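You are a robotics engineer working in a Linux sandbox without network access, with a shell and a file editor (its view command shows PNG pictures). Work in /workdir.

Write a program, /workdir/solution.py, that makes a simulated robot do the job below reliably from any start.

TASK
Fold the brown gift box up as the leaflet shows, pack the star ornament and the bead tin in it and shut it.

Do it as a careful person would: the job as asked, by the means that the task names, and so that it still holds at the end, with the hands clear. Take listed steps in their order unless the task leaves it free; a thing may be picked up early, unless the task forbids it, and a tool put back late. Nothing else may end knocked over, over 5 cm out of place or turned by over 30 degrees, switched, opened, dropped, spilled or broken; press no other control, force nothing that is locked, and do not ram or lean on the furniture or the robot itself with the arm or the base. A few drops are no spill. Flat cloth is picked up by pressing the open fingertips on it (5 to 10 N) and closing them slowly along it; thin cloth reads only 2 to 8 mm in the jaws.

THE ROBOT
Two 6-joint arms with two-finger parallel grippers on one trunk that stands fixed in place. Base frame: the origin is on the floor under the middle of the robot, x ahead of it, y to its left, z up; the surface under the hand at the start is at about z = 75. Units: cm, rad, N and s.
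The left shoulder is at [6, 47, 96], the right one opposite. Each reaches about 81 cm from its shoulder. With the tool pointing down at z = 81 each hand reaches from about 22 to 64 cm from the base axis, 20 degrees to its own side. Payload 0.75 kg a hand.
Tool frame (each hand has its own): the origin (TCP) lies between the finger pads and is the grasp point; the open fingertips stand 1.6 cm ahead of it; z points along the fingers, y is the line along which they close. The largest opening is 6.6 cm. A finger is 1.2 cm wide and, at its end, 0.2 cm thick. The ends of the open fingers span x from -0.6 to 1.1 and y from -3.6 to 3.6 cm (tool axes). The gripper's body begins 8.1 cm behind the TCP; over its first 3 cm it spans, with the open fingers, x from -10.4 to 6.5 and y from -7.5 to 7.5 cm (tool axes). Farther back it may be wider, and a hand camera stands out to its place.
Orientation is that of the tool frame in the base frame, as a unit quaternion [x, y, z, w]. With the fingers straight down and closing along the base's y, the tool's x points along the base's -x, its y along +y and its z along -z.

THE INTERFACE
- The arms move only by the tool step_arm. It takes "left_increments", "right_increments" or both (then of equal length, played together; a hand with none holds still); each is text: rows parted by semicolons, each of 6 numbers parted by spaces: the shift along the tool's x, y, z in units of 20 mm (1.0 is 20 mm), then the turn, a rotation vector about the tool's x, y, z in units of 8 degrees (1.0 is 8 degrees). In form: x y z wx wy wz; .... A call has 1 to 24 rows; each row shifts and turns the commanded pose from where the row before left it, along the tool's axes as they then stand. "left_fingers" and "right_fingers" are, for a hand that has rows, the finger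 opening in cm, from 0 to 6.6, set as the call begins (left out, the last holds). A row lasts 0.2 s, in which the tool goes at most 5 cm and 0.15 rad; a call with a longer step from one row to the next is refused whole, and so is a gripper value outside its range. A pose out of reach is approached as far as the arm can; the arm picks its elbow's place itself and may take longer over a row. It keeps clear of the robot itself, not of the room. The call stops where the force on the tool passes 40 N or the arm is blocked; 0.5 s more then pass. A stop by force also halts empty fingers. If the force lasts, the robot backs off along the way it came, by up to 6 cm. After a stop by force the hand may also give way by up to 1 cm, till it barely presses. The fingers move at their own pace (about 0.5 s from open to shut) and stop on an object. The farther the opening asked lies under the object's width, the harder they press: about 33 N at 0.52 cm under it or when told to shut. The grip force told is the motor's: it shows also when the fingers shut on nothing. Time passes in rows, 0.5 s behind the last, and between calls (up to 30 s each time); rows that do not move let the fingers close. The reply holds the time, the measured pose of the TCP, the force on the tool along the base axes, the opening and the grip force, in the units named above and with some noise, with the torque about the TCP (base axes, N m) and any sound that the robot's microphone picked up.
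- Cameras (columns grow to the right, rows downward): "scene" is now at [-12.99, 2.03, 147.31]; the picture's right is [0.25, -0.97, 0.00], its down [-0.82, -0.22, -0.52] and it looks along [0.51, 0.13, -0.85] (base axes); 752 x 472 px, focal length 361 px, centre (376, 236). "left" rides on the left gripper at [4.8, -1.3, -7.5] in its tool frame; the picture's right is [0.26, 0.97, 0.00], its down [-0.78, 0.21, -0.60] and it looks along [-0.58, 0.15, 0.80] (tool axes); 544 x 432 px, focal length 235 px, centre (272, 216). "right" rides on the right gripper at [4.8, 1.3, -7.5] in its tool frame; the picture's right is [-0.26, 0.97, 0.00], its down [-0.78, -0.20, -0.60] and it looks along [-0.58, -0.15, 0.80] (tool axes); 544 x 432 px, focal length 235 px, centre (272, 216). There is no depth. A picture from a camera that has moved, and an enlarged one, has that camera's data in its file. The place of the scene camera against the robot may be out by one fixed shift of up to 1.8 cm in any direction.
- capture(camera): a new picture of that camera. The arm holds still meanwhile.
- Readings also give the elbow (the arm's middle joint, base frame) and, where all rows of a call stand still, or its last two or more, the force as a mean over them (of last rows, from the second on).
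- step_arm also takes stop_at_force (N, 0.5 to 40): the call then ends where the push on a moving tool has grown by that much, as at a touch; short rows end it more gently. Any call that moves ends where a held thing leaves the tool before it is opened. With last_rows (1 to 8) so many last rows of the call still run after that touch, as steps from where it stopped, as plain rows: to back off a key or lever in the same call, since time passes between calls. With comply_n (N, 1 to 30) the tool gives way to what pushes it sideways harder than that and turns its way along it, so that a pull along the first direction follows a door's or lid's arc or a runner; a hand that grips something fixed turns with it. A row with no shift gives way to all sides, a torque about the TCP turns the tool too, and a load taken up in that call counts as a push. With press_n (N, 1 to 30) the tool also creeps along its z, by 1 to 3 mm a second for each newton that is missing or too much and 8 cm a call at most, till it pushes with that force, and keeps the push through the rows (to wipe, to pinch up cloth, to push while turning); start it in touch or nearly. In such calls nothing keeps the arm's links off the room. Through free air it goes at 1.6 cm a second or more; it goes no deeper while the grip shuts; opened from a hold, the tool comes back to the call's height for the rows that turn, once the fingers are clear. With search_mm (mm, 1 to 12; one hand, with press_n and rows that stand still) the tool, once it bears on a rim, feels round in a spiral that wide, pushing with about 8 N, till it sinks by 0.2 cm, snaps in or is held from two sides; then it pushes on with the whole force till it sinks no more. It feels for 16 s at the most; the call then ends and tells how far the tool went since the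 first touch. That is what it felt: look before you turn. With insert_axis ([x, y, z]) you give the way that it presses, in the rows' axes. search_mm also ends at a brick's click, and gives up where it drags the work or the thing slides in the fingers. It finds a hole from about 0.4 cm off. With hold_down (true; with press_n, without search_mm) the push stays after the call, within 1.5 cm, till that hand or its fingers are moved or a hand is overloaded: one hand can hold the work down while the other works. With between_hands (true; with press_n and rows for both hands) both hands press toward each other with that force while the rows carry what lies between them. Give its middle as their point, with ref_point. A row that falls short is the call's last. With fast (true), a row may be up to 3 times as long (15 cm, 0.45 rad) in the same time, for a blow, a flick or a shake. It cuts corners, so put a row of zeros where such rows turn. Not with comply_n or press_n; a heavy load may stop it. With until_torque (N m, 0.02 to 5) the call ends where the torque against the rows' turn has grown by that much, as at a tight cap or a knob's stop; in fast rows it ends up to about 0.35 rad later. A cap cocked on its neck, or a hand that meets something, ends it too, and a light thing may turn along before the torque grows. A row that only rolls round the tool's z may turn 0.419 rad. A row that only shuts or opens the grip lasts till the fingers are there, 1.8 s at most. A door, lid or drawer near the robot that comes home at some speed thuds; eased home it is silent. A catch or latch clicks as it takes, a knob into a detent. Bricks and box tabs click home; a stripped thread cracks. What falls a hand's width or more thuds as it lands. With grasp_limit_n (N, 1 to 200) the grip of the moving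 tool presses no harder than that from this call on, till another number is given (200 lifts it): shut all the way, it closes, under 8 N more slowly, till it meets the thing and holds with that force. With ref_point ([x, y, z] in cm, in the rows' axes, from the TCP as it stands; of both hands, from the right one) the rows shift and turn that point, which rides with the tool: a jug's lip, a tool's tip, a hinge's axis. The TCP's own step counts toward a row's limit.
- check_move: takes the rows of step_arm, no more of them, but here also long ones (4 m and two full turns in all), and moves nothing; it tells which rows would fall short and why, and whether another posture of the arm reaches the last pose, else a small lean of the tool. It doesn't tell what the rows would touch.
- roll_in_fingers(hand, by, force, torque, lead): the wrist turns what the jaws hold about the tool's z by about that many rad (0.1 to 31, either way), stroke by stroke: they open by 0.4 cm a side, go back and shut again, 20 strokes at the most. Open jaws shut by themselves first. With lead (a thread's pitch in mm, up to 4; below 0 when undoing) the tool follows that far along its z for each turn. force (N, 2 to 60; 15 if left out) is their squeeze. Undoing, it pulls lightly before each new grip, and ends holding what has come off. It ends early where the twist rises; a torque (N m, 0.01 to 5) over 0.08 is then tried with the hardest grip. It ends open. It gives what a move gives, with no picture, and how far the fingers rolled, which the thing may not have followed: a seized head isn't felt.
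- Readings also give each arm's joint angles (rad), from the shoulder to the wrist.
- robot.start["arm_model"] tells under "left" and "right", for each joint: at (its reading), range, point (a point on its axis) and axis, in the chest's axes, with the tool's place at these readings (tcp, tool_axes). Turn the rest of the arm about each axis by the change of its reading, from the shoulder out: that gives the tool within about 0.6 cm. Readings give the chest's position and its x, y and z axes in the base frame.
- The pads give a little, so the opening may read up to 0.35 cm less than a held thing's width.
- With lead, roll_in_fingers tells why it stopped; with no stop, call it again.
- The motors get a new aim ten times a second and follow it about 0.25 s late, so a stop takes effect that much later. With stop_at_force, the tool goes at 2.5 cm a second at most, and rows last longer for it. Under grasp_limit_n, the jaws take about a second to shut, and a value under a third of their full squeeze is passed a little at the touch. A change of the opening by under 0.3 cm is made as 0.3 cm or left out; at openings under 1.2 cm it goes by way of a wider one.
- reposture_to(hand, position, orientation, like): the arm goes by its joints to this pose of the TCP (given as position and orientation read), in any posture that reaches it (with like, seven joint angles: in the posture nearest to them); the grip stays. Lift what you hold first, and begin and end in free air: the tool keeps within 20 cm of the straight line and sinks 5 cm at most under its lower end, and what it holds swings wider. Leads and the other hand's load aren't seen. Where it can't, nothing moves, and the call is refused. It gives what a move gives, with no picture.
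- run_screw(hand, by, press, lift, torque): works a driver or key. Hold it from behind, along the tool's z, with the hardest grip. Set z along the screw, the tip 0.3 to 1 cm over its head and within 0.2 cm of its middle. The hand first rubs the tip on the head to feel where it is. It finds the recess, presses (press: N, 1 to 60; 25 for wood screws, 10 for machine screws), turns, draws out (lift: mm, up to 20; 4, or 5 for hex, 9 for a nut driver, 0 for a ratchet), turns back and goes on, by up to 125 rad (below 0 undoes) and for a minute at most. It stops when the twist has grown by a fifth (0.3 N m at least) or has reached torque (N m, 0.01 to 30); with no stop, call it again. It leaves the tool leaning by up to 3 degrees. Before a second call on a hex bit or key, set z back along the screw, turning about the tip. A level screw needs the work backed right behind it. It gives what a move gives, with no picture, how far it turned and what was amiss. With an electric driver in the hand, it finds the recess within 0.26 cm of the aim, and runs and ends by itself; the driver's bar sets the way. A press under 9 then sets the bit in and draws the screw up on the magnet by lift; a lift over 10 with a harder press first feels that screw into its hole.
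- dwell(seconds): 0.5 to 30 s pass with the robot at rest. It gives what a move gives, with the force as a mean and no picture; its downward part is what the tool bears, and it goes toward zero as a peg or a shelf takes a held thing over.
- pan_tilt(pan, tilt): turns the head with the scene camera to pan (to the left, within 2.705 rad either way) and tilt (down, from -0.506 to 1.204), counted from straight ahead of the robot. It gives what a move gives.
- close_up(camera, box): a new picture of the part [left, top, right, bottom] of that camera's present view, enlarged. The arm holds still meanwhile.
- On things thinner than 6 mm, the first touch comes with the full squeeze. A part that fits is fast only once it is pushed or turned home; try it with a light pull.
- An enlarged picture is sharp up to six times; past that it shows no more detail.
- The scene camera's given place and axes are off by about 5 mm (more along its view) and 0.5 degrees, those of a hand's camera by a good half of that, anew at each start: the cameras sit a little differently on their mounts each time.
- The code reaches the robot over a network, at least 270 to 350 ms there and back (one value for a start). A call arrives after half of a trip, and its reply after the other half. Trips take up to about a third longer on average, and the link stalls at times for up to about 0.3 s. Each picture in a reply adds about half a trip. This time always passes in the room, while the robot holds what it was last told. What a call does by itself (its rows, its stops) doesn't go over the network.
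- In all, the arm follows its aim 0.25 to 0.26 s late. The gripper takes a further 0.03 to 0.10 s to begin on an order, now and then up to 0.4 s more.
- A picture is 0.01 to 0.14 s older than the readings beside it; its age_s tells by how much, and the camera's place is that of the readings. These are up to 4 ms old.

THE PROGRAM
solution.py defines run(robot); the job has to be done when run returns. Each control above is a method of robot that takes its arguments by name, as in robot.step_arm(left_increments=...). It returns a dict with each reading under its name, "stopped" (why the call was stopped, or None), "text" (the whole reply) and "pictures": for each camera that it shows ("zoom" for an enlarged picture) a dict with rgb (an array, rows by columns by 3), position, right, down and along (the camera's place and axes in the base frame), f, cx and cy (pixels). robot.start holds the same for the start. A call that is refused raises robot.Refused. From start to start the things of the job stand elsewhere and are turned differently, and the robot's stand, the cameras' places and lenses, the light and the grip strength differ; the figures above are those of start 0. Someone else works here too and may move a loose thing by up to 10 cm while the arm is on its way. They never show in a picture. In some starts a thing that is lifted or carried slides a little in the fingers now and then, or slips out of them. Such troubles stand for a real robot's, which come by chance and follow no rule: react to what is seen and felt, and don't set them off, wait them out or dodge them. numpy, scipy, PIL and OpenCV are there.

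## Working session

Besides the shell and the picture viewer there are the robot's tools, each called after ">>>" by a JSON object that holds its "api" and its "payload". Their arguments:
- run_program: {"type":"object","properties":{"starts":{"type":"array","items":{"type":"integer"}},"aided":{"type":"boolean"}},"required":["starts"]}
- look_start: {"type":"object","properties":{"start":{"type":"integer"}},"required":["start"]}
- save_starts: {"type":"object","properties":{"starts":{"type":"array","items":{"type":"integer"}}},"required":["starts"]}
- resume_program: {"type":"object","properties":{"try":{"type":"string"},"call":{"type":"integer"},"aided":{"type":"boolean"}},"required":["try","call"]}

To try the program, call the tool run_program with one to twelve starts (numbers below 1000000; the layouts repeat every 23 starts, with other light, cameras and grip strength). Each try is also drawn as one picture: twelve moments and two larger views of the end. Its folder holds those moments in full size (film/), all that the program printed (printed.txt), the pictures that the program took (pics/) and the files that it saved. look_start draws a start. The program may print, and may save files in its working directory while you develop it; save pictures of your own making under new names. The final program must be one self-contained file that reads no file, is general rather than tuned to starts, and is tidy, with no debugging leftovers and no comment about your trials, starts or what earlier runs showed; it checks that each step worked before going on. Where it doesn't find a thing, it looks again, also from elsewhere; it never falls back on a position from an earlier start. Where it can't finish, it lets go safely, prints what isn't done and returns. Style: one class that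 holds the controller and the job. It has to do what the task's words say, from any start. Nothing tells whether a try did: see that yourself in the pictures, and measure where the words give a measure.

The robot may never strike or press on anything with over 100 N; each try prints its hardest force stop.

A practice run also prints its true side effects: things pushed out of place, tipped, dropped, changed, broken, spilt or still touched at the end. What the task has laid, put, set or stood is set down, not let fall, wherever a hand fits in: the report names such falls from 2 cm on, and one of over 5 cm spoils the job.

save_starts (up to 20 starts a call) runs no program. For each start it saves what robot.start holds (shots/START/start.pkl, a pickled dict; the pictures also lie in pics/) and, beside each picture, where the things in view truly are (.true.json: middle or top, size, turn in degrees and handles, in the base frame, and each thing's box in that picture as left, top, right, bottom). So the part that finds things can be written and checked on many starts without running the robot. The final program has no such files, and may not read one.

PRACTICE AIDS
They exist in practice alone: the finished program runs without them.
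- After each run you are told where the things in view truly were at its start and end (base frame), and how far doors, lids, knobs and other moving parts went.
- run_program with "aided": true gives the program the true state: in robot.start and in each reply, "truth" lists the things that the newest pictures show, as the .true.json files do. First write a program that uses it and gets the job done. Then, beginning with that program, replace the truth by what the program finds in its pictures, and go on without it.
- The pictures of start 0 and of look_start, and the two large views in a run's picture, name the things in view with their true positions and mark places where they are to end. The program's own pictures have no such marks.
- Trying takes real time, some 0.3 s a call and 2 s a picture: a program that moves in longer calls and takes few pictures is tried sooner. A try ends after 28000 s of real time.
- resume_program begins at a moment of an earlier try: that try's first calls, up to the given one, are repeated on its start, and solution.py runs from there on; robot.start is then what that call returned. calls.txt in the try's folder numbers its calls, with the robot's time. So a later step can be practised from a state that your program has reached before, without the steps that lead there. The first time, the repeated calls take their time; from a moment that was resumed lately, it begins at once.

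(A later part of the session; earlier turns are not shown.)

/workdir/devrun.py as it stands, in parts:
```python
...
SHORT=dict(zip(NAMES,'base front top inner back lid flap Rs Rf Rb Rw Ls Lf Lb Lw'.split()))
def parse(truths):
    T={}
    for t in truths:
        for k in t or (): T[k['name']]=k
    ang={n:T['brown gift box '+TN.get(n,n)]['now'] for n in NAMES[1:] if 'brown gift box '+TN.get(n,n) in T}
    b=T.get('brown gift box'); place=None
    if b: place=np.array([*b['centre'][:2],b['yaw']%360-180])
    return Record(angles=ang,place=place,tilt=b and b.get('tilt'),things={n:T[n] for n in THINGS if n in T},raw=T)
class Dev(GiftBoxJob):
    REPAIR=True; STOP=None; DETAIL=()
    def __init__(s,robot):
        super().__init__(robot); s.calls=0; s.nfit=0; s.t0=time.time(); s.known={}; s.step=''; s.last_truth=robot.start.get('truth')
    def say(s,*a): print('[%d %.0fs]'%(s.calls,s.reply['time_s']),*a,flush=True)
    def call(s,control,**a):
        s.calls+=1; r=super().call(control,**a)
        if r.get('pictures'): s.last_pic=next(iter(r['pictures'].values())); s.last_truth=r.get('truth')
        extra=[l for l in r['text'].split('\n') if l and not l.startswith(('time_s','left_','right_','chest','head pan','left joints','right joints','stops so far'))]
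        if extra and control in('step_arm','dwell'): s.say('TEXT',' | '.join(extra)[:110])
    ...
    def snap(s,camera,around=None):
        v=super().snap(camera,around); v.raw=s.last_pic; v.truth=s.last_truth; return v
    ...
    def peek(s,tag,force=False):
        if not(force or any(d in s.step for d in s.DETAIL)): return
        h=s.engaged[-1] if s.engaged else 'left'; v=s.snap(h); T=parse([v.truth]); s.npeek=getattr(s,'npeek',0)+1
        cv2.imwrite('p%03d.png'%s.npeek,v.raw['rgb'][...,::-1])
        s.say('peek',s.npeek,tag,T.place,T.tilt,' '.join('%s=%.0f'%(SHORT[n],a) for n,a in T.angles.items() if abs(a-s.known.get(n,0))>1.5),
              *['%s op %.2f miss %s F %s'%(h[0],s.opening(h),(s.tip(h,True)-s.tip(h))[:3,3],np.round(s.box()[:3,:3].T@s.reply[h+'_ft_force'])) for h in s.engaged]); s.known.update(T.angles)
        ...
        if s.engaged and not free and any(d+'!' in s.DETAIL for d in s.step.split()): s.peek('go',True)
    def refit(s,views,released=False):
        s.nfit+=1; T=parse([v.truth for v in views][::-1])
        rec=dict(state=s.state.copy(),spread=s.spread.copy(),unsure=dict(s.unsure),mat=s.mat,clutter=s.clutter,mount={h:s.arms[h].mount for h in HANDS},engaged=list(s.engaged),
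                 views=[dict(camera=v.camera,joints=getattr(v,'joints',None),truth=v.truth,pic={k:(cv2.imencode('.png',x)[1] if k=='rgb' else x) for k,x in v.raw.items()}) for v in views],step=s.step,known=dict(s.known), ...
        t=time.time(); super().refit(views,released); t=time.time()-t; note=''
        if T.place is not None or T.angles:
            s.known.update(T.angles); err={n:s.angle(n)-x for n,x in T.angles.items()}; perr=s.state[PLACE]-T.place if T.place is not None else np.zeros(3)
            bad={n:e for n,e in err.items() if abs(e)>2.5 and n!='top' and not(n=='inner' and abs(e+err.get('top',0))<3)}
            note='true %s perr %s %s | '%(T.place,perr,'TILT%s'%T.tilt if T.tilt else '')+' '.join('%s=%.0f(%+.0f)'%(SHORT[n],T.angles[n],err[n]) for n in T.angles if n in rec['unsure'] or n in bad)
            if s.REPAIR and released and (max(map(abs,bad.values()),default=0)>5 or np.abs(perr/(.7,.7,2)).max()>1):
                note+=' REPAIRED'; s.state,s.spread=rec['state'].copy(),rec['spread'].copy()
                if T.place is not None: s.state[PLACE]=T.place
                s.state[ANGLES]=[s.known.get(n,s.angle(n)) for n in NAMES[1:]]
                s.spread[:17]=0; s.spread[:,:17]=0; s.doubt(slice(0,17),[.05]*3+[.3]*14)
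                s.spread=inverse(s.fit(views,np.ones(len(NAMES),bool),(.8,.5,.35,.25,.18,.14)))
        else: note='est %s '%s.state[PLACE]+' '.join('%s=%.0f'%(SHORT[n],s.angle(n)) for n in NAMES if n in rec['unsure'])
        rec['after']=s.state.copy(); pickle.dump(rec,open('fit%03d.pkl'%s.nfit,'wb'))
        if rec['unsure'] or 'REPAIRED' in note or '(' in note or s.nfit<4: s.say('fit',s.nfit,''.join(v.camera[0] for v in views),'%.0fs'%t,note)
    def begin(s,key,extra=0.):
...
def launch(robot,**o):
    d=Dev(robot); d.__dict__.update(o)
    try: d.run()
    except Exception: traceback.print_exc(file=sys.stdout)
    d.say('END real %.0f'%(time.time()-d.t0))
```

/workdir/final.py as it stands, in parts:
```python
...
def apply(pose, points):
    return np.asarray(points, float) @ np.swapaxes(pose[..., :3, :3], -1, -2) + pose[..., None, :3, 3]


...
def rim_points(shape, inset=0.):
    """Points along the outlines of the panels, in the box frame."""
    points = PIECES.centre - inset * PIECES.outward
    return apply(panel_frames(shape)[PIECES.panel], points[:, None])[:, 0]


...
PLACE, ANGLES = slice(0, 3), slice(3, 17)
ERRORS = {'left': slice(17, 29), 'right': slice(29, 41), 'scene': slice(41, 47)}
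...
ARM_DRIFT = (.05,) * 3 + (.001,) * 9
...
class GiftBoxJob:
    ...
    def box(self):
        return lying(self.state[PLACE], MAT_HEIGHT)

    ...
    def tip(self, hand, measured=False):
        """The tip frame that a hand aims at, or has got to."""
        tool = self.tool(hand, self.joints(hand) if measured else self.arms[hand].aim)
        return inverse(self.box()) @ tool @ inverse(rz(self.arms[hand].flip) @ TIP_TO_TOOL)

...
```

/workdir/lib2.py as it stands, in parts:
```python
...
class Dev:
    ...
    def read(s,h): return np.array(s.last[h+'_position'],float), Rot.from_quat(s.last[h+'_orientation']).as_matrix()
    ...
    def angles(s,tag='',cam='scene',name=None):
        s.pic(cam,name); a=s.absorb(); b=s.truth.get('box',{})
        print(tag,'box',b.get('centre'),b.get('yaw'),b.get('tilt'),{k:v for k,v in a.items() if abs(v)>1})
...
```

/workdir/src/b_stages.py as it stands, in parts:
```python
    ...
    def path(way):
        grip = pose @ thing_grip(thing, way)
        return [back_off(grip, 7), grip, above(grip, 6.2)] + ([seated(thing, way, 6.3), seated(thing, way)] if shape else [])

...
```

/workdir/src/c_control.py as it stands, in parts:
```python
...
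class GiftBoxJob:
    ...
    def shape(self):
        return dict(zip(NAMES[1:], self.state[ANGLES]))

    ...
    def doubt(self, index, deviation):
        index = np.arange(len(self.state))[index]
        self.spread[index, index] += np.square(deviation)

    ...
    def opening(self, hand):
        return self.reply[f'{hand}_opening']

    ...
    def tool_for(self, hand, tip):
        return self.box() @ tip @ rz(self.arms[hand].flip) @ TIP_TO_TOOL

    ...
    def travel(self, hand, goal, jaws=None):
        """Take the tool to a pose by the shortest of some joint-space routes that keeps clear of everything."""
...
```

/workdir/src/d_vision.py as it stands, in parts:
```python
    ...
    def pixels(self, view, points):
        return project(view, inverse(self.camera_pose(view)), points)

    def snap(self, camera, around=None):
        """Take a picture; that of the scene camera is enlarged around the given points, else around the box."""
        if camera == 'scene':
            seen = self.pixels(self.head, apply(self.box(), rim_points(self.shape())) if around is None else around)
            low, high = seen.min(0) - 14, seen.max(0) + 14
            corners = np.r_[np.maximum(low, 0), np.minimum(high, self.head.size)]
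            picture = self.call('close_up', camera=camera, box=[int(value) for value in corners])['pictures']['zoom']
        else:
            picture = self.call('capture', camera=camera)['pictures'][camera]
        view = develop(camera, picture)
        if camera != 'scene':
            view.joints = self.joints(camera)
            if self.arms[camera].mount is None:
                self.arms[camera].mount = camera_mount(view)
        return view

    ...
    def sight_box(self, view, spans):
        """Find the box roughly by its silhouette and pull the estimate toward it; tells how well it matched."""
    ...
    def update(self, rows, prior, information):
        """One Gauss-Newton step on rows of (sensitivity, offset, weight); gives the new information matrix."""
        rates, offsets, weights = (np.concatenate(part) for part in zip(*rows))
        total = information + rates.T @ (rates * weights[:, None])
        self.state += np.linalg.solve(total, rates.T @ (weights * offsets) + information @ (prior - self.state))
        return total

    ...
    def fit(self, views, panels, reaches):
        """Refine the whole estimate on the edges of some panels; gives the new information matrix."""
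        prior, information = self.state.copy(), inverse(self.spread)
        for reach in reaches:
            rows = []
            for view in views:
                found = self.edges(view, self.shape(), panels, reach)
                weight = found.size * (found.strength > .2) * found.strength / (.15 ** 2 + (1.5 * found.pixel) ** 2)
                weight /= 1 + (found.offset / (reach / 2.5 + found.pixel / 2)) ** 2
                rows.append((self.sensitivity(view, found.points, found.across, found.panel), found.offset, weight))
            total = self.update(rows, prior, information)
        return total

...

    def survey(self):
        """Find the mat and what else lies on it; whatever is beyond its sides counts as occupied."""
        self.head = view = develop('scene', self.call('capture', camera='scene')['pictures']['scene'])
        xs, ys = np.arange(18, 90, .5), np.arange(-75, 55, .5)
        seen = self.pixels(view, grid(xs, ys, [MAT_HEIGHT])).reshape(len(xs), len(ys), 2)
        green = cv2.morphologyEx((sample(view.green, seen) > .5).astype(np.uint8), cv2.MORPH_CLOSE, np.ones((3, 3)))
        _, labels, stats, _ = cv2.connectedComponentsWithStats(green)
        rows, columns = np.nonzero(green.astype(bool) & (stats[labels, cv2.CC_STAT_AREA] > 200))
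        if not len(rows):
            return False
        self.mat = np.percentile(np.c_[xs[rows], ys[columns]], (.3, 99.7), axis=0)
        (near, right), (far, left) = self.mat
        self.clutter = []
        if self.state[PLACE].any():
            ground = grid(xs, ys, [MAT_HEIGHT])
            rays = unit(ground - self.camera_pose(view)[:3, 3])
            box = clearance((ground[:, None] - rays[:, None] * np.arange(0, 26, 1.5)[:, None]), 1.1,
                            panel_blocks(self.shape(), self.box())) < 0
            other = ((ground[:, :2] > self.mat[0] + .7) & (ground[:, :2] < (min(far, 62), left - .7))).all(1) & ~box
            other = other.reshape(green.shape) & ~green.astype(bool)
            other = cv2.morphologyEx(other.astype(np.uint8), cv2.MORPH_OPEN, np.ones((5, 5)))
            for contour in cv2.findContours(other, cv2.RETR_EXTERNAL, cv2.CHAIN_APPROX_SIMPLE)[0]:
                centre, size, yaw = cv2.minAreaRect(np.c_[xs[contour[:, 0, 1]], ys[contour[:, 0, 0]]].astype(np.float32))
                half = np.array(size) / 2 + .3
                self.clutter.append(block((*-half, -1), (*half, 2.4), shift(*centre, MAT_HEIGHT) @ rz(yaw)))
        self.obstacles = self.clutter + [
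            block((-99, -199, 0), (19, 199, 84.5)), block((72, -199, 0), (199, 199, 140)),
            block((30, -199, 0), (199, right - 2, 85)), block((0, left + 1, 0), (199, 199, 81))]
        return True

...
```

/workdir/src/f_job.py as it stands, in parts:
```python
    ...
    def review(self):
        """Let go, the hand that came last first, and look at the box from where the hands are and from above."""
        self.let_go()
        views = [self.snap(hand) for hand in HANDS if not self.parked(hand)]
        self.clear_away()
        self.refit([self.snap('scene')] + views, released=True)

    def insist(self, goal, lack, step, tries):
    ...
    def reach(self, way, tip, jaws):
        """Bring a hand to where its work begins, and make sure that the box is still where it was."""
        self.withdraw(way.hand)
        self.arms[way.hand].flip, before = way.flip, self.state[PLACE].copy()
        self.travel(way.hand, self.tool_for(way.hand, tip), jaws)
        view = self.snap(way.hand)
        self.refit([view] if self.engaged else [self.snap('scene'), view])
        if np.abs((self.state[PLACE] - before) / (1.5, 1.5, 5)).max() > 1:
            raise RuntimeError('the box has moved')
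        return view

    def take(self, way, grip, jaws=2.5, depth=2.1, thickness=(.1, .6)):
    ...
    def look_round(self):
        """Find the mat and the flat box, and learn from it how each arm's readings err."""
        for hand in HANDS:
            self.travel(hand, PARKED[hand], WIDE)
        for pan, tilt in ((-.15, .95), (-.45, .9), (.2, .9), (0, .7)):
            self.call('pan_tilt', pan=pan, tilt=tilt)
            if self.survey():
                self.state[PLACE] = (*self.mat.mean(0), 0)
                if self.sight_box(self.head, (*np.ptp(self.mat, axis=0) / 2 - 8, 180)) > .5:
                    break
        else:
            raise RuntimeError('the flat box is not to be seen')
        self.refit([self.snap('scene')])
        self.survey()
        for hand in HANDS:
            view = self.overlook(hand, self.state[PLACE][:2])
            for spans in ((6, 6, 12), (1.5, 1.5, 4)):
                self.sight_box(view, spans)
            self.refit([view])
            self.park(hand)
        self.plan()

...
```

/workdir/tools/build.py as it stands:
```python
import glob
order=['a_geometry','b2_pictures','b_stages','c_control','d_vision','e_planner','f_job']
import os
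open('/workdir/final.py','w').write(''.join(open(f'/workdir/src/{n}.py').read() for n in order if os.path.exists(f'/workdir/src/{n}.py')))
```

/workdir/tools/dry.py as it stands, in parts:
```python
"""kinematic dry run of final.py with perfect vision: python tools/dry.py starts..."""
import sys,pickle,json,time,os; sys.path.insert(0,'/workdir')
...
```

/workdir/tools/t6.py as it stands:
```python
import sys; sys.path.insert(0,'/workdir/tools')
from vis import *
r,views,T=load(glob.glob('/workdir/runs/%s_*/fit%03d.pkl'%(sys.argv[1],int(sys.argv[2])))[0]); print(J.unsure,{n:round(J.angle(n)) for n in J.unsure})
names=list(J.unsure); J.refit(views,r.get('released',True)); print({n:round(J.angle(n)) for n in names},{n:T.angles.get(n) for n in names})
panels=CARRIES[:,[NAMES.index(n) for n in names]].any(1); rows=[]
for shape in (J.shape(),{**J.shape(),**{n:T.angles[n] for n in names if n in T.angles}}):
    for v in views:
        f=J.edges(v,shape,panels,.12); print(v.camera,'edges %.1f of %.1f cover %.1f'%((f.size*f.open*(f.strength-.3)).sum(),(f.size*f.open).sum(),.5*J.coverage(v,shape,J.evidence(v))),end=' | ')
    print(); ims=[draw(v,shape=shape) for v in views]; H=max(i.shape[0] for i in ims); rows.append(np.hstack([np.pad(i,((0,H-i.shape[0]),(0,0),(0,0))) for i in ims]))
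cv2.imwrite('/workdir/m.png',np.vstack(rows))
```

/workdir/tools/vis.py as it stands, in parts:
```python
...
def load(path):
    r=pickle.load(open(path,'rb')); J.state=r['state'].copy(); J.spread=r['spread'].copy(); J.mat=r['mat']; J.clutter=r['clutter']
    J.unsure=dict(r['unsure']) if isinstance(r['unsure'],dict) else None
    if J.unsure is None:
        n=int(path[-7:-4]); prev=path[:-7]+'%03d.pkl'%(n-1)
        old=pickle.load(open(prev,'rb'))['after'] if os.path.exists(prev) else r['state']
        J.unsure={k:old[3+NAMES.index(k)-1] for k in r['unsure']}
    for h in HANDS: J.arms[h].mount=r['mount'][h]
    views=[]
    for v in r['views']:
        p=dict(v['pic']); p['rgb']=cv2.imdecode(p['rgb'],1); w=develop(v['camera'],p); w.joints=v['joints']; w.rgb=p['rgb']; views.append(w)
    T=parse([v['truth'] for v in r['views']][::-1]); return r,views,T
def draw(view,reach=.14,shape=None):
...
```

>>> {"api": "resume_program", "payload": {"try": "059_start0", "call": 314, "aided": true}}

```text
start 0: the program ran to its end; ended at 912 s after 85 calls; force stops 0; side effects: none; picture: runs/063_start0/film.png
truly, at the start (base frame, cm): brown gift box middle [42.7, -3.7, 75.1], turned 168.0 degrees; star ornament middle [35.1, 19.8, 76.4], turned -58.0 degrees; brown gift box inside top [42.7, -3.9, 75.3], turned 168.0 degrees; bead tin middle [43.7, 23.2, 76.4], turned -68.0 degrees; brown gift box right back ear middle [30.6, -12.1, 75.1], turned to 0.0 degrees (shut 90.0, open 0.0); ornament board middle [39.5, 21.5, 75.3], turned -68.0 degrees; brown gift box right side middle [32.7, -1.6, 75.1], turned to -0.0 degrees (shut 90.0, open 0.0); brown gift box right front ear middle [35.0, 8.9, 75.1], turned to -0.0 degrees (shut 90.0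, open 0.0); brown gift box back wall middle [40.5, -14.2, 75.1], turned to -0.0 degrees (shut 90.0, open 0.0); brown gift box inner wall middle [46.1, 12.4, 75.1], turned to 0.0 degrees (shut 90.0, open 0.0); brown gift box right lid wing middle [29.4, -22.6, 75.1], turned to 0.0 degrees (shut 90.0, open 0.0); brown gift box wall top middle [45.5, 9.6, 75.1], turned to -0.0 degrees (shut 90.0, open 0.0); brown gift box front wall middle [44.9, 6.8, 75.1], turned to -0.0 degrees (shut 90.0, open 0.0); folded yellow t-shirt middle [40.0, 41.5, 78.1], turned -89.0 degrees; brown gift box lid middle [38.4, -24.2, 75.1], turned to 0.0 degrees (shut 90.0, open 0.0); folded red t-shirt middle [41.0, 41.9, 76.0], turned -91.0 degrees
truly, at the end (base frame, cm): brown gift box middle [37.2, 3.3, 75.1], turned -160.0 degrees; star ornament middle [35.1, 19.7, 76.4], turned -58.0 degrees; brown gift box inside top [37.2, 3.1, 75.3], turned -160.0 degrees; bead tin middle [43.7, 23.2, 76.4], turned -68.0 degrees; paint dabber middle [39.0, -39.5, 78.9], turned 90.0 degrees; folded yellow t-shirt middle [40.0, 41.5, 78.1], turned -89.0 degrees; folded red t-shirt middle [41.0, 41.9, 76.0], turned -91.0 degrees; orange beaker middle [49.0, -41.0, 77.3], turned 90.0 degrees; brown gift box right lid wing middle [36.0, -19.9, 75.2], turned to 1.0 degrees (shut 90.0, open 0.0); ornament board middle [39.5, 21.5, 75.3], turned -68.0 degrees; brown gift box wall top middle [33.2, 14.0, 79.5], turned to 12.7 degrees (shut 90.0, open 0.0); brown gift box inner wall middle [33.9, 12.2, 81.2], turned to 80.7 degrees (shut 90.0, open 0.0); brown gift box lid flap middle [47.9, -25.5, 75.2], turned to 0.5 degrees (shut 90.0, open 0.0); brown gift box front wall middle [33.8, 12.4, 77.2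], turned to 52.1 degrees (shut 90.0, open 0.0); brown gift box left front ear middle [39.4, 12.6, 78.2], turned to 86.4 degrees (shut 90.0, open 0.0); brown gift box right front ear middle [29.4, 9.0, 78.2], turned to 85.5 degrees (shut 90.0, open 0.0)
truly, parts that move: brown gift box right back ear turns from 90 (shut) to 0 (open) degrees: 0 at the start, 0 to 93.9 on the way, 86.9 at the end; brown gift box right side turns from 90 (shut) to 0 (open) degrees: -0 at the start, -0 to 92 on the way, 78.9 at the end; brown gift box right front ear turns from 90 (shut) to 0 (open) degrees: -0 at the start, -0 to 90.2 on the way, 85.5 at the end; brown gift box back wall turns from 90 (shut) to 0 (open) degrees: -0 at the start, -0.9 to 1.3 on the way, 0.1 at the end; brown gift box inner wall turns from 90 (shut) to 0 (open) degrees: 0 at the start, 0 to 139.8 on the way, 80.7 at the end; brown gift box right lid wing turns from 90 (shut) to 0 (open) degrees: 0 at the start, 0 to 1 on the way, 1 at the end; brown gift box wall top turns from 90 (shut) to 0 (open) degrees: -0 at the start, -1.7 to 66.5 on the way, 12.7 at the end; brown gift box front wall turns from 90 (shut) to 0 (open) degrees: -0 at the start, -0 to 90.7 on the way, 52.1 at the end
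[314 725s] GOAL fold the front up and roll it in lack 20 real 35
[314 725s] BEGIN roll [35.6 -1.5  9.1] cost 1.9 ['left 5 20 0', 'right 0 0', 'right -6 7.6 4 225 135 0']
[317 760s] fit 43 sr 0s true [35.6 -1.6  9. ] perr [0.  0.1 0.1]  | inner=44(+7) Rw=1(+3) Lw=1(-3)
[327 778s] fit 44 l 0s true [35.4 -1.6  9. ] perr [ 0.1  0.  -0.1]  | inner=44(+6) Rs=92(+1) Ls=92(+1)
[338 798s] TEXT stopped in row 3 (left hand): the held thing left the tool; the commanded pose is now the measured one
[345 808s] fit 45 r 0s true [35.7 -2.   9. ] perr [ 0.1  0.3 -0.1]  | front=91(+1) top=55(-0) inner=123(+4) Rs=92(-1) Rf=90(-4) Ls=92(+2) Lf=90(-4) Lw=1(-3)
[362 841s] fit 46 slr 5s true [37.2  3.3 20. ] perr [0.1 0.  0.3]  | front=52(+41) top=33(+57) inner=77(+13) Rs=86(-8) Rw=1(+3) Ls=86(-3) REPAIRED
[362 841s] GOAL fold the front up and roll it in lack 20 real 102
[362 841s] BEGIN roll [37.2  3.3 20. ] cost 1.9 ['left 5 10 0', 'right 0 180', 'right -6 7.6 20 225 45 0']
[366 853s] fit 47 sr 0s true [37.2  3.3 20. ] perr [-0.  -0.   0.3]  | Rs=81(+4) Ls=81(+3)
[376 870s] fit 48 l 0s true [37.2  3.3 20. ] perr [ 0.1 -0.2  0. ]  | Rs=88(+1) Ls=89(+2)
Trying to fold the front up and roll it in: the left jaws hold 4.9 cm.
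[399 912s] fit 49 slr 5s true [37.2  3.3 20. ] perr [-0.  -0.   0.1]  | front=52(-3) top=13(+22) inner=81(-18) Rs=79(-1) Ls=79(+2) REPAIRED
Not done: fold the front up and roll it in; fold the right back ear clear of the back; fold the left back ear clear of the back; fold the back up; fold the right wing in; fold the left wing in; fold the flap in; pack the star ornament; pack the bead tin; shut the lid
[399 912s] END real 146
```

```bash
cd /workdir && python tools/t6.py 063 46; sed -n 28,50p runs/063_start0/calls.txt | tr '\n' ';'; ls runs/063_start0/pics | tr '\n' ' '
```

```text
{'left side': np.float64(80.18442405541744), 'right side': np.float64(75.29824146351066), 'front': np.float64(48.43520033037601), 'top': np.float64(8.50190574149971), 'inner': np.float64(50.227211059007985)} {'left side': 93, 'right side': 91, 'front': 90, 'top': 90, 'inner': 90}
{'left side': 83, 'right side': 79, 'front': 94, 'top': 90, 'inner': 91} {'left side': 86.5, 'right side': 86.5, 'front': 52.3, 'top': 33.3, 'inner': 77.4}
scene edges 43.0 of 104.8 cover 290.8 | left edges -8.9 of 36.6 cover 128.1 | right edges -11.0 of 47.7 cover 115.1 | 
scene edges 29.3 of 91.5 cover 296.9 | left edges -11.5 of 52.0 cover 106.7 | right edges -9.2 of 54.2 cover 96.7 | 
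28 91.5 s step_arm;29 92.5 s step_arm;30 95.1 s step_arm;31 100.6 s step_arm;32 103.9 s dwell;33 106.7 s step_arm;34 107.0 s capture;35 112.3 s step_arm;36 112.9 s close_up;37 114.0 s capture;38 119.2 s step_arm;39 119.6 s capture;40 120.0 s close_up;41 122.0 s step_arm;42 123.2 s step_arm;43 125.2 s step_arm;44 127.0 s step_arm;45 130.5 s step_arm;46 132.0 s step_arm;47 134.7 s step_arm;48 138.3 s step_arm;49 144.1 s dwell;50 147.9 s step_arm;360_zoom.json 360_zoom.png 362_right.json 362_right.png 363_zoom.json 363_zoom.png 374_left.json 374_left.png 393_right.json 393_right.png 403_left.json 403_left.png 404_right.json 404_right.png 410_zoom.json 410_zoom.png 414_right.json 414_right.png 415_zoom.json 415_zoom.png 425_left.json 425_left.png 444_left.json 444_left.png 445_right.json 445_right.png 449_zoom.json 449_zoom.png 
```

View /workdir/m.png

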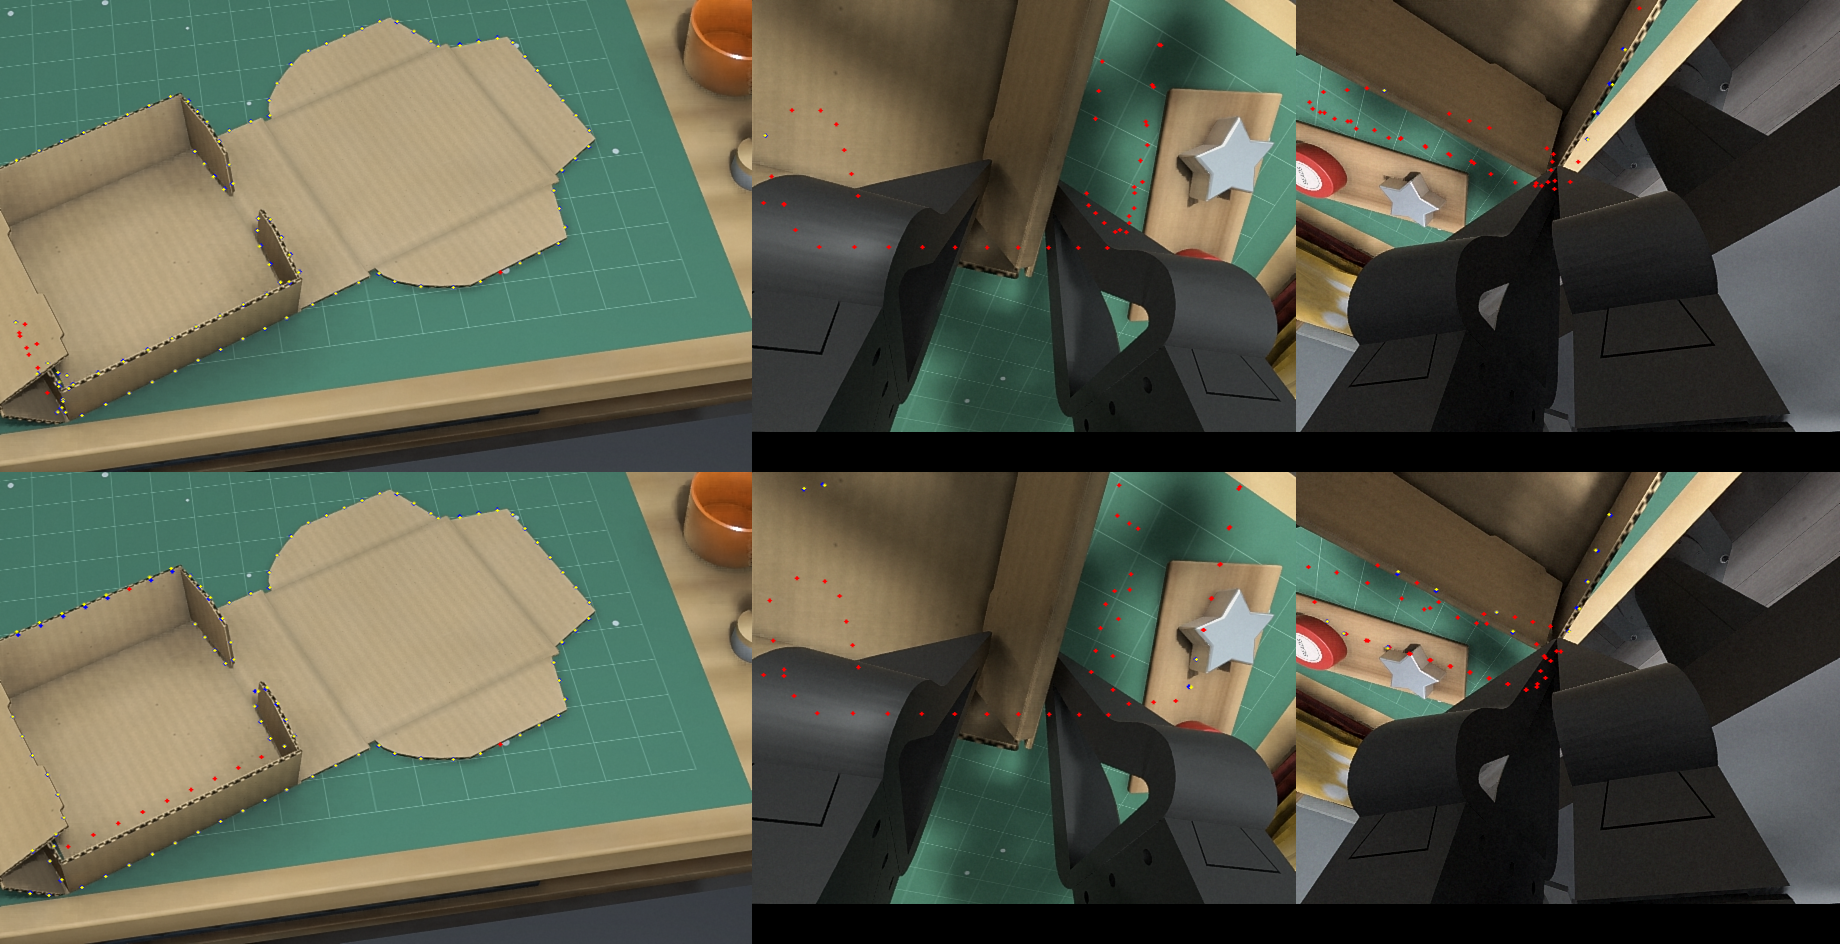

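```bash
cd /workdir && python - <<'EOF'
p='devrun.py'; s=open(p).read()
s=s.replace("""    def say(s,*a): print('[%d %.0fs]'%(s.calls,s.reply['time_s']),*a,flush=True)
""","""    def say(s,*a,quiet=False):
        for f in [open('log.txt','a')]+[sys.stdout]*(not quiet and s.LOUD): print('[%d %.0fs]'%(s.calls,s.reply['time_s']),*a,flush=True,file=f)
    def hands(s): return ' '.join('%s op %.2f tip %s miss %s F %s'%(h[0],s.opening(h),np.array2string(s.tip(h,True)[:3,3],precision=2),(s.tip(h,True)-s.tip(h))[:3,3],np.round(s.box()[:3,:3].T@s.reply[h+'_ft_force']).astype(int)) for h in s.engaged)
    def attempt(s,aim,action,*a):
        def f():
            try: action(*a)
            except RuntimeError as e: s.say('TROUBLE',aim,e,'@',[l.name for l in traceback.extract_tb(e.__traceback__)][2:],quiet=True); raise
        return super().attempt(aim,f)
""").replace("REPAIR=True; STOP=None; DETAIL=()","REPAIR=True; STOP=None; DETAIL=(); LOUD=False")
a=s.index("        s.say('peek'"); b=s.index("    def refit(")
s=s[:a]+"""        s.say('peek',s.npeek,tag,T.place,T.tilt,' '.join('%s=%.0f'%(SHORT[n],a) for n,a in T.angles.items() if abs(a-s.known.get(n,0))>1.5),'|',s.hands(),quiet=True)
        s.known.update({n:a for n,a in T.angles.items() if abs(a-s.known.get(n,0))>1.5})
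    def send(s,*a,**o):
        super().send(*a,**o)
        if s.engaged and not s.free:
            if any(d+'!' in s.DETAIL for d in s.step.split()): s.peek('go',True)
            else: s.say('  move',s.hands(),quiet=True)
    free=False
    def play(s,rows,jaws,free=False,**o):
        s.free=free
        try: super().play(rows,jaws,free,**o)
        finally: s.free=False
    def settle(s,*a,**k):
        d,s.DETAIL=s.DETAIL,()
        try: super().settle(*a,**k)
        finally: s.DETAIL=d
"""+s[b:]
s=s.replace("if rec['unsure'] or 'REPAIRED' in note or '(' in note or s.nfit<4: s.say(","s.say(").replace("    d.say('END real %.0f'%(time.time()-d.t0))","    d.LOUD=True; d.say('END real %.0f'%(time.time()-d.t0))")
open(p,'w').write(s)

p='src/d_vision.py'; s=open(p).read()
s=s.replace('''            seen = self.pixels(self.head, apply(self.box(), rim_points(self.shape())) if around is None else around)
''','''            rims = np.vstack([rim_points(self.shape()), rim_points({**self.shape(), **self.unsure})])
            seen = self.pixels(self.head, apply(self.box(), rims) if around is None else around)
''')
s=s.replace('''        for view in views:
            if view.camera == 'scene':
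                self.sight_box(view, (13, 13, 24))
            else:
                self.doubt(ERRORS[view.camera], ARM_DRIFT)
''','''        for view in views:
            self.doubt(ERRORS[view.camera], 0 if view.camera == 'scene' else ARM_DRIFT)
''')
s=s.replace('''    def survey(self):''','''    def look_down(self):
        """A picture from the head in which the box has been sighted, and whether the box lay where it was thought to."""
        stayed = True
        for _ in range(3):
            before, view = self.state[PLACE].copy(), self.snap('scene')
            self.sight_box(view, (13, 13, 30))
            if np.abs((self.state[PLACE] - before) / (1.5, 1.5, 5)).max() < 1:
                break
            stayed = False
        return view, stayed

    def survey(self):''')
open(p,'w').write(s)
p='src/f_job.py'; s=open(p).read()
s=s.replace('''        self.refit([self.snap('scene')] + views, released=True)
''','''        view, stayed = self.look_down()
        self.refit([view] + views * stayed, released=True)
''')
s=s.replace('''        self.arms[way.hand].flip, before = way.flip, self.state[PLACE].copy()
        self.travel(way.hand, self.tool_for(way.hand, tip), jaws)
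        view = self.snap(way.hand)
        self.refit([view] if self.engaged else [self.snap('scene'), view])
        if np.abs((self.state[PLACE] - before) / (1.5, 1.5, 5)).max() > 1:
            raise RuntimeError('the box has moved')
        return view
''','''        self.arms[way.hand].flip = way.flip
        self.travel(way.hand, self.tool_for(way.hand, tip), jaws)
        views = [self.snap(way.hand)]
        if not self.engaged:
            view, stayed = self.look_down()
            if not stayed:
                raise RuntimeError('the box has moved')
            views.append(view)
        self.refit(views)
        return views[0]
''').replace("        self.refit([self.snap('scene')])\n","        self.refit(self.look_down()[:1])\n")
open(p,'w').write(s)
p='devrun.py'; s=open(p).read()
s=s.replace("T=parse([v.truth for v in views][::-1])","T=parse([v.truth for v in sorted(views,key=lambda v:v.camera)])")
open(p,'w').write(s)
p='tools/vis.py'; s=open(p).read()
s=s.replace("T=parse([v['truth'] for v in r['views']][::-1])","T=parse([v['truth'] for v in sorted(r['views'],key=lambda v:v['camera'])])")
open(p,'w').write(s)
p='tools/dry.py'; s=open(p).read()
s=s.replace("    def refit(s,","    def look_down(s): return None,True\n    def refit(s,")
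open(p,'w').write(s)
EOF
python tools/build.py; cat > solution.py <<'EOF'
import sys; sys.path.insert(0,'/workdir')
from devrun import launch
def run(robot):
    launch(robot,REPAIR=True,TRIES=2,resume='/workdir/runs/059_start0/ck314.pkl',DETAIL=('roll!',))
EOF
```

```text
(no output)
```

>>> {"api": "resume_program", "payload": {"try": "059_start0", "call": 314, "aided": true}}

```text
start 0: the program ran to its end; ended at 1349 s after 331 calls; force stops 0; side effects: none; picture: runs/064_start0/film.png
truly, at the start (base frame, cm): brown gift box middle [42.7, -3.7, 75.1], turned 168.0 degrees; star ornament middle [35.1, 19.8, 76.4], turned -58.0 degrees; brown gift box inside top [42.7, -3.9, 75.3], turned 168.0 degrees; bead tin middle [43.7, 23.2, 76.4], turned -68.0 degrees; brown gift box right back ear middle [30.6, -12.1, 75.1], turned to 0.0 degrees (shut 90.0, open 0.0); ornament board middle [39.5, 21.5, 75.3], turned -68.0 degrees; brown gift box right side middle [32.7, -1.6, 75.1], turned to -0.0 degrees (shut 90.0, open 0.0); brown gift box right front ear middle [35.0, 8.9, 75.1], turned to -0.0 degrees (shut 90.0, open 0.0); brown gift box back wall middle [40.5, -14.2, 75.1], turned to -0.0 degrees (shut 90.0, open 0.0); brown gift box inner wall middle [46.1, 12.4, 75.1], turned to 0.0 degrees (shut 90.0, open 0.0); brown gift box right lid wing middle [29.4, -22.6, 75.1], turned to 0.0 degrees (shut 90.0, open 0.0); brown gift box wall top middle [45.5, 9.6, 75.1], turned to -0.0 degrees (shut 90.0, open 0.0); brown gift box front wall middle [44.9, 6.8, 75.1], turned to -0.0 degrees (shut 90.0, open 0.0); folded yellow t-shirt middle [40.0, 41.5, 78.1], turned -89.0 degrees; brown gift box lid middle [38.4, -24.2, 75.1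], turned to 0.0 degrees (shut 90.0, open 0.0); folded red t-shirt middle [41.0, 41.9, 76.0], turned -91.0 degrees
truly, at the end (base frame, cm): brown gift box middle [38.9, 8.5, 75.1], turned -176.0 degrees; star ornament middle [35.5, 7.9, 76.1], turned -63.0 degrees; brown gift box inside top [39.0, 8.3, 75.3], turned -176.0 degrees; bead tin middle [42.3, 8.5, 76.1], turned -55.0 degrees; paint dabber middle [39.0, -39.5, 78.9], turned 90.0 degrees; folded yellow t-shirt middle [40.0, 41.5, 78.1], turned -89.0 degrees; folded red t-shirt middle [41.0, 41.9, 76.0], turned -91.0 degrees; orange beaker middle [49.0, -41.0, 77.3], turned 90.0 degrees; brown gift box wall top middle [38.4, 16.3, 80.3], turned to 75.0 degrees (shut 90.0, open 0.0); ornament board middle [39.5, 22.6, 75.3], turned -75.0 degrees; brown gift box right front ear middle [33.7, 16.0, 77.8], turned to 89.8 degrees (shut 90.0, open 0.0); brown gift box front wall middle [38.4, 16.6, 77.7], turned to 89.7 degrees (shut 90.0, open 0.0); brown gift box inner wall middle [38.5, 15.9, 77.9], turned to 103.9 degrees (shut 90.0, open 0.0); brown gift box lid flap middle [39.9, -6.3, 94.4], turned to 78.3 degrees (shut 90.0, open 0.0); brown gift box right lid wing middle [32.1, -4.4, 87.0], turned to 76.3 degrees (shut 90.0, open 0.0); brown gift box lid middle [39.9, -5.6, 86.1], turned to 24.4 degrees (shut 90.0, open 0.0)
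truly, parts that move: brown gift box right back ear turns from 90 (shut) to 0 (open) degrees: 0 at the start, 0 to 103.1 on the way, 87.7 at the end; brown gift box right side turns from 90 (shut) to 0 (open) degrees: -0 at the start, -0 to 92 on the way, 88.4 at the end; brown gift box right front ear turns from 90 (shut) to 0 (open) degrees: -0 at the start, -0 to 90.8 on the way, 89.8 at the end; brown gift box back wall turns from 90 (shut) to 0 (open) degrees: -0 at the start, -1.2 to 91 on the way, 68.4 at the end; brown gift box inner wall turns from 90 (shut) to 0 (open) degrees: 0 at the start, 0 to 138.9 on the way, 103.9 at the end; brown gift box right lid wing turns from 90 (shut) to 0 (open) degrees: 0 at the start, 0 to 143.8 on the way, 76.3 at the end; brown gift box wall top turns from 90 (shut) to 0 (open) degrees: -0 at the start, -0 to 87.4 on the way, 75 at the end; brown gift box front wall turns from 90 (shut) to 0 (open) degrees: -0 at the start, -0 to 90.7 on the way, 89.7 at the end
Not done: shut the lid
[645 1348s] END real 368
```

```bash
cd /workdir && grep -v "  move" runs/064_start0/log.txt | sed -n '22,200p' | cut -c1-215
```

```text
[359 811s] peek 17 go [35.7 -2.1  9. ] 0 top=28 inner=134 | r op 4.25 tip [ 0.04 -7.64  4.15] miss [ 0.1 -0.1 -0. ] F [1 1 1] l op 1.40 tip [5.18 7.15 3.14] miss [ 0.2 -0.7  1.2] F [ 1 -2 10]
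[361 813s] peek 18 go [35.7 -2.1  9. ] 0 top=42 inner=129 | r op 4.25 tip [ 0.04 -7.66  4.15] miss [ 0.1 -0.1 -0. ] F [1 2 1] l op 1.05 tip [5.2  7.33 3.16] miss [ 0.2 -0.6  1.2] F [0 0 7]
[364 818s] fit 45 r 0s true [35.9 -2.2  9. ] perr [-0.   0.3 -0.2] TILT1 | front=91(+2) top=56(-2) inner=123(-1) Rs=92(+0) Rf=90(-4) Ls=91(+2) Lf=90(-3) Lw=1(-3)
[368 823s] peek 19 go [35.9 -2.3  9. ] 1  | l op 0.78 tip [5.16 7.46 3.1 ] miss [ 0.3 -0.5  1.1] F [-1  3  6] r op 0.00 tip [-5.68  7.55  5.75] miss [ 0.3 -0.1  0.3] F [ 2  3 17]
[370 825s] peek 20 go [35.9 -2.3  9. ] 0 top=60 inner=120 | l op 0.86 tip [5.17 7.4  3.06] miss [ 0.3 -0.5  1.4] F [-4  5 19] r op 0.00 tip [-5.65  7.43  5.75] miss [ 0.4 -0.2  0.4] F [ 2  2 17]
[371 828s] TEXT heard: click, click
[372 828s] peek 21 go [35.9 -2.3  9. ] 0 top=80 inner=101 Ls=89 | l op 0.90 tip [5.19 7.33 2.86] miss [ 0.3 -0.6  1.2] F [-1  1 19] r op 0.00 tip [-5.65  7.32  5.54] miss [ 0.4 -0.3  0.1] F [ 0  0 22]
[374 830s] peek 22 go [35.9 -2.3  9. ] 0  | l op 0.90 tip [5.21 7.31 2.84] miss [ 0.3 -0.6  1.2] F [-1  2 18] r op 0.00 tip [-5.64  7.31  5.51] miss [ 0.4 -0.3  0.1] F [ 1  4 30]
[376 834s] peek 23 go [35.9 -2.3  9. ] 0 top=87 inner=93 | l op 2.50 tip [5.16 7.32 2.88] miss [ 0.3 -0.6  1.2] F [0 1 0] r op 0.00 tip [-5.67  7.26  5.44] miss [ 0.3 -0.3  0. ] F [ 1  2 28]
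[385 853s] fit 46 slr 5s true [36.6 -1.9  6. ] perr [0.  0.1 0.2]  | front=90(-0) top=86(-3) inner=93(+7) Rs=91(-1) Rf=90(-4) Rw=1(+3) Ls=89(+1) REPAIRED
[385 853s] GOAL fold the back up lack 33 real 106
[385 853s] BEGIN back [36.6 -1.9  6. ] cost 2.7 ['right 3 30 180', 'left 0 20 0']
[388 864s] fit 47 ls 0s true [36.6 -1.9  6. ] perr [ 0.  -0.   0.1]  | 
[414 927s] fit 48 slr 4s true [36.6 -1.9  7. ] perr [ 0.  -0.  -0.7]  | back=40(+1) lid=16(-1) flap=-0(+1)
[414 927s] GOAL fold the right wing in lack 82 real 147
[414 927s] BEGIN wing right wing [36.6 -1.9  6.3] cost 0.3 ['right 0 180', 'left 0 0 0']
[417 937s] fit 49 ls 0s true [36.6 -1.9  7. ] perr [ 0.  -0.  -0.8]  | 
[423 946s] fit 50 r 0s true [36.6 -1.7  7. ] perr [-0.1 -0.2 -0.4]  | 
[437 983s] fit 51 slr 0s true [36.7 -1.5  6. ] perr [ 0.1 -0.   0.1]  | flap=-11(+11) Rb=87(+3) Rw=84(-1) REPAIRED
[437 983s] GOAL fold the left wing in lack 84 real 178
[441 991s] fit 52 ls 0s true [36.7 -1.5  6. ] perr [ 0.   0.  -0.1]  | 
[448 1002s] haul left [36.7 -1.5  5.9] -> [35.5  2.5 -0. ]
[452 1010s] fit 53 sl 0s true [35.5  2.4  1. ] perr [ 0.1 -0.  -0.8]  | 
[452 1010s] BEGIN wing left wing [35.6  2.4  0.2] cost 0.4 ['right 0 180', 'left 0 0 0']
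[455 1015s] fit 54 ls 0s true [35.5  2.4  1. ] perr [ 0.1  0.  -0.8]  | 
[463 1027s] fit 55 r 0s true [35.5  2.6  1. ] perr [ 0.1  0.  -0.8]  | 
[480 1068s] fit 56 slr 0s true [35.5  2.6  1. ] perr [ 0.1 -0.1 -0.8]  | flap=-11(+3) Lw=86(+2)
[480 1068s] GOAL fold the flap in lack 67 real 223
[480 1068s] BEGIN flap [35.6  2.5  0.2] cost 0.9 ['right 4 10 180', 'left 0 0 0']
[483 1074s] fit 57 ls 0s true [35.5  2.6  1. ] perr [ 0.1 -0.1 -0.8]  | 
[491 1086s] fit 58 r 0s true [35.5  2.7  1. ] perr [-0.1 -0.1 -0.2]  | 
[507 1120s] fit 59 slr 4s true [35.8  2.8  2. ] perr [ 0.  -0.1 -0.8]  | lid=14(+2) flap=65(+0) Lw=86(+3)
[507 1120s] GOAL pack the star ornament lack 20 real 250
[509 1120s] thing 1 star ornament scene (array([ 35.4,  19.7, -20. ]), np.float64(75.6), 0.83) ([35.1, 19.7, 76.4], -58.0, 0)
[509 1120s] BEGIN seat star ornament [35.8  2.7  1.2] cost 0.1 ['left 0 0 330 0']
[512 1130s] fit 60 ls 0s true [35.8  2.8  2. ] perr [ 0.  -0.1 -0.8]  | 
[512 1130s] thing 2 star ornament left (array([ 35.4,  19.9, -24. ]), np.float64(75.6), 1.0) ([35.1, 19.7, 76.4], -58.0, 0)
[517 1136s] thing 3 star ornament left (array([ 35.3,  19.9, -24. ]), np.float64(75.6), 1.0) ([35.1, 19.7, 76.4], -58.0, 0)
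[533 1160s] thing 4 star ornament left (array([32.5,  2.5, 41.2]), 75.3, 1.0) ([32.3, 2.4, 76.1], -65.0, 0)
[536 1166s] fit 61 sl 0s true [35.8  2.8  2. ] perr [-0.  -0.1 -0.7]  | Lw=86(+3)
[536 1166s] GOAL pack the bead tin lack 20 real 269
[538 1166s] thing 5 bead tin scene (array([43.8, 22.9,  0. ]), np.float64(75.6), 0.84) ([43.7, 23.2, 76.4], -68.0, 0)
[538 1166s] BEGIN seat bead tin [35.8  2.7  1.3] cost 0.1 ['left 0 0 330 0']
[541 1172s] fit 62 ls 0s true [35.8  2.8  2. ] perr [ 0.  -0.  -0.7]  | 
[541 1172s] thing 6 bead tin left (array([43.8, 23.3,  0. ]), np.float64(75.6), 1.0) ([43.7, 23.2, 76.4], -68.0, 0)
[546 1178s] thing 7 bead tin left (array([43.8, 23.3,  0. ]), np.float64(75.6), 1.0) ([43.7, 23.2, 76.4], -68.0, 0)
[560 1199s] thing 8 bead tin left (array([39.3,  2.6,  1.3]), 75.3, 1.0) ([39.2, 2.7, 76.1], -57.0, 0)
[563 1206s] fit 63 sl 0s true [35.9  2.8  2. ] perr [ 0.   0.  -0.8]  | Lw=86(+3)
[563 1206s] GOAL shut the lid lack 127 real 284
[563 1206s] BEGIN shut [35.9  2.8  1.2] cost 0.3 ['right 0 0', 'left 0 0 0', 'left 0 0']
[566 1211s] fit 64 ls 0s true [35.9  2.8  2. ] perr [ 0.   0.  -0.7]  | 
[572 1223s] fit 65 r 0s true [35.9  2.8  2. ] perr [-0.   0.1 -0.6]  | Lw=86(+3)
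[582 1243s] fit 66 l 0s true [36.6  3.3  5. ] perr [ 0.   0.1 -0.2]  | back=91(-4) lid=40(+20) Rb=97(-11) Lb=97(-10) Lw=86(+3)
[602 1275s] fit 67 s 1s true [37.5  6.1  3. ] perr [ 0.1 -0.  -0. ]  | lid=20(+1) flap=74(+2)
[602 1275s] GOAL shut the lid lack 111 real 325
[602 1275s] BEGIN shut [37.6  6.1  3. ] cost 0.2 ['right 0 0', 'left 0 0 0', 'left 0 0']
[605 1282s] fit 68 ls 0s true [37.5  6.1  3. ] perr [ 0.1 -0.1 -0. ]  | Lw=86(+5)
[612 1295s] fit 69 r 0s true [37.5  6.1  3. ] perr [-0.1  0.1  0.3]  | Lw=86(+5)
[622 1312s] fit 70 l 0s true [38.3  6.7  6. ] perr [-0.2 -0.1 -0.6]  | back=91(-1) lid=41(+16) Rb=99(-13) Lb=99(-12) Lw=86(+5)
[645 1348s] fit 71 s 1s true [38.9  8.5  4. ] perr [ 0.1 -0.1 -0.7]  | lid=24(+1) flap=78(+3)
[645 1348s] END real 368
```

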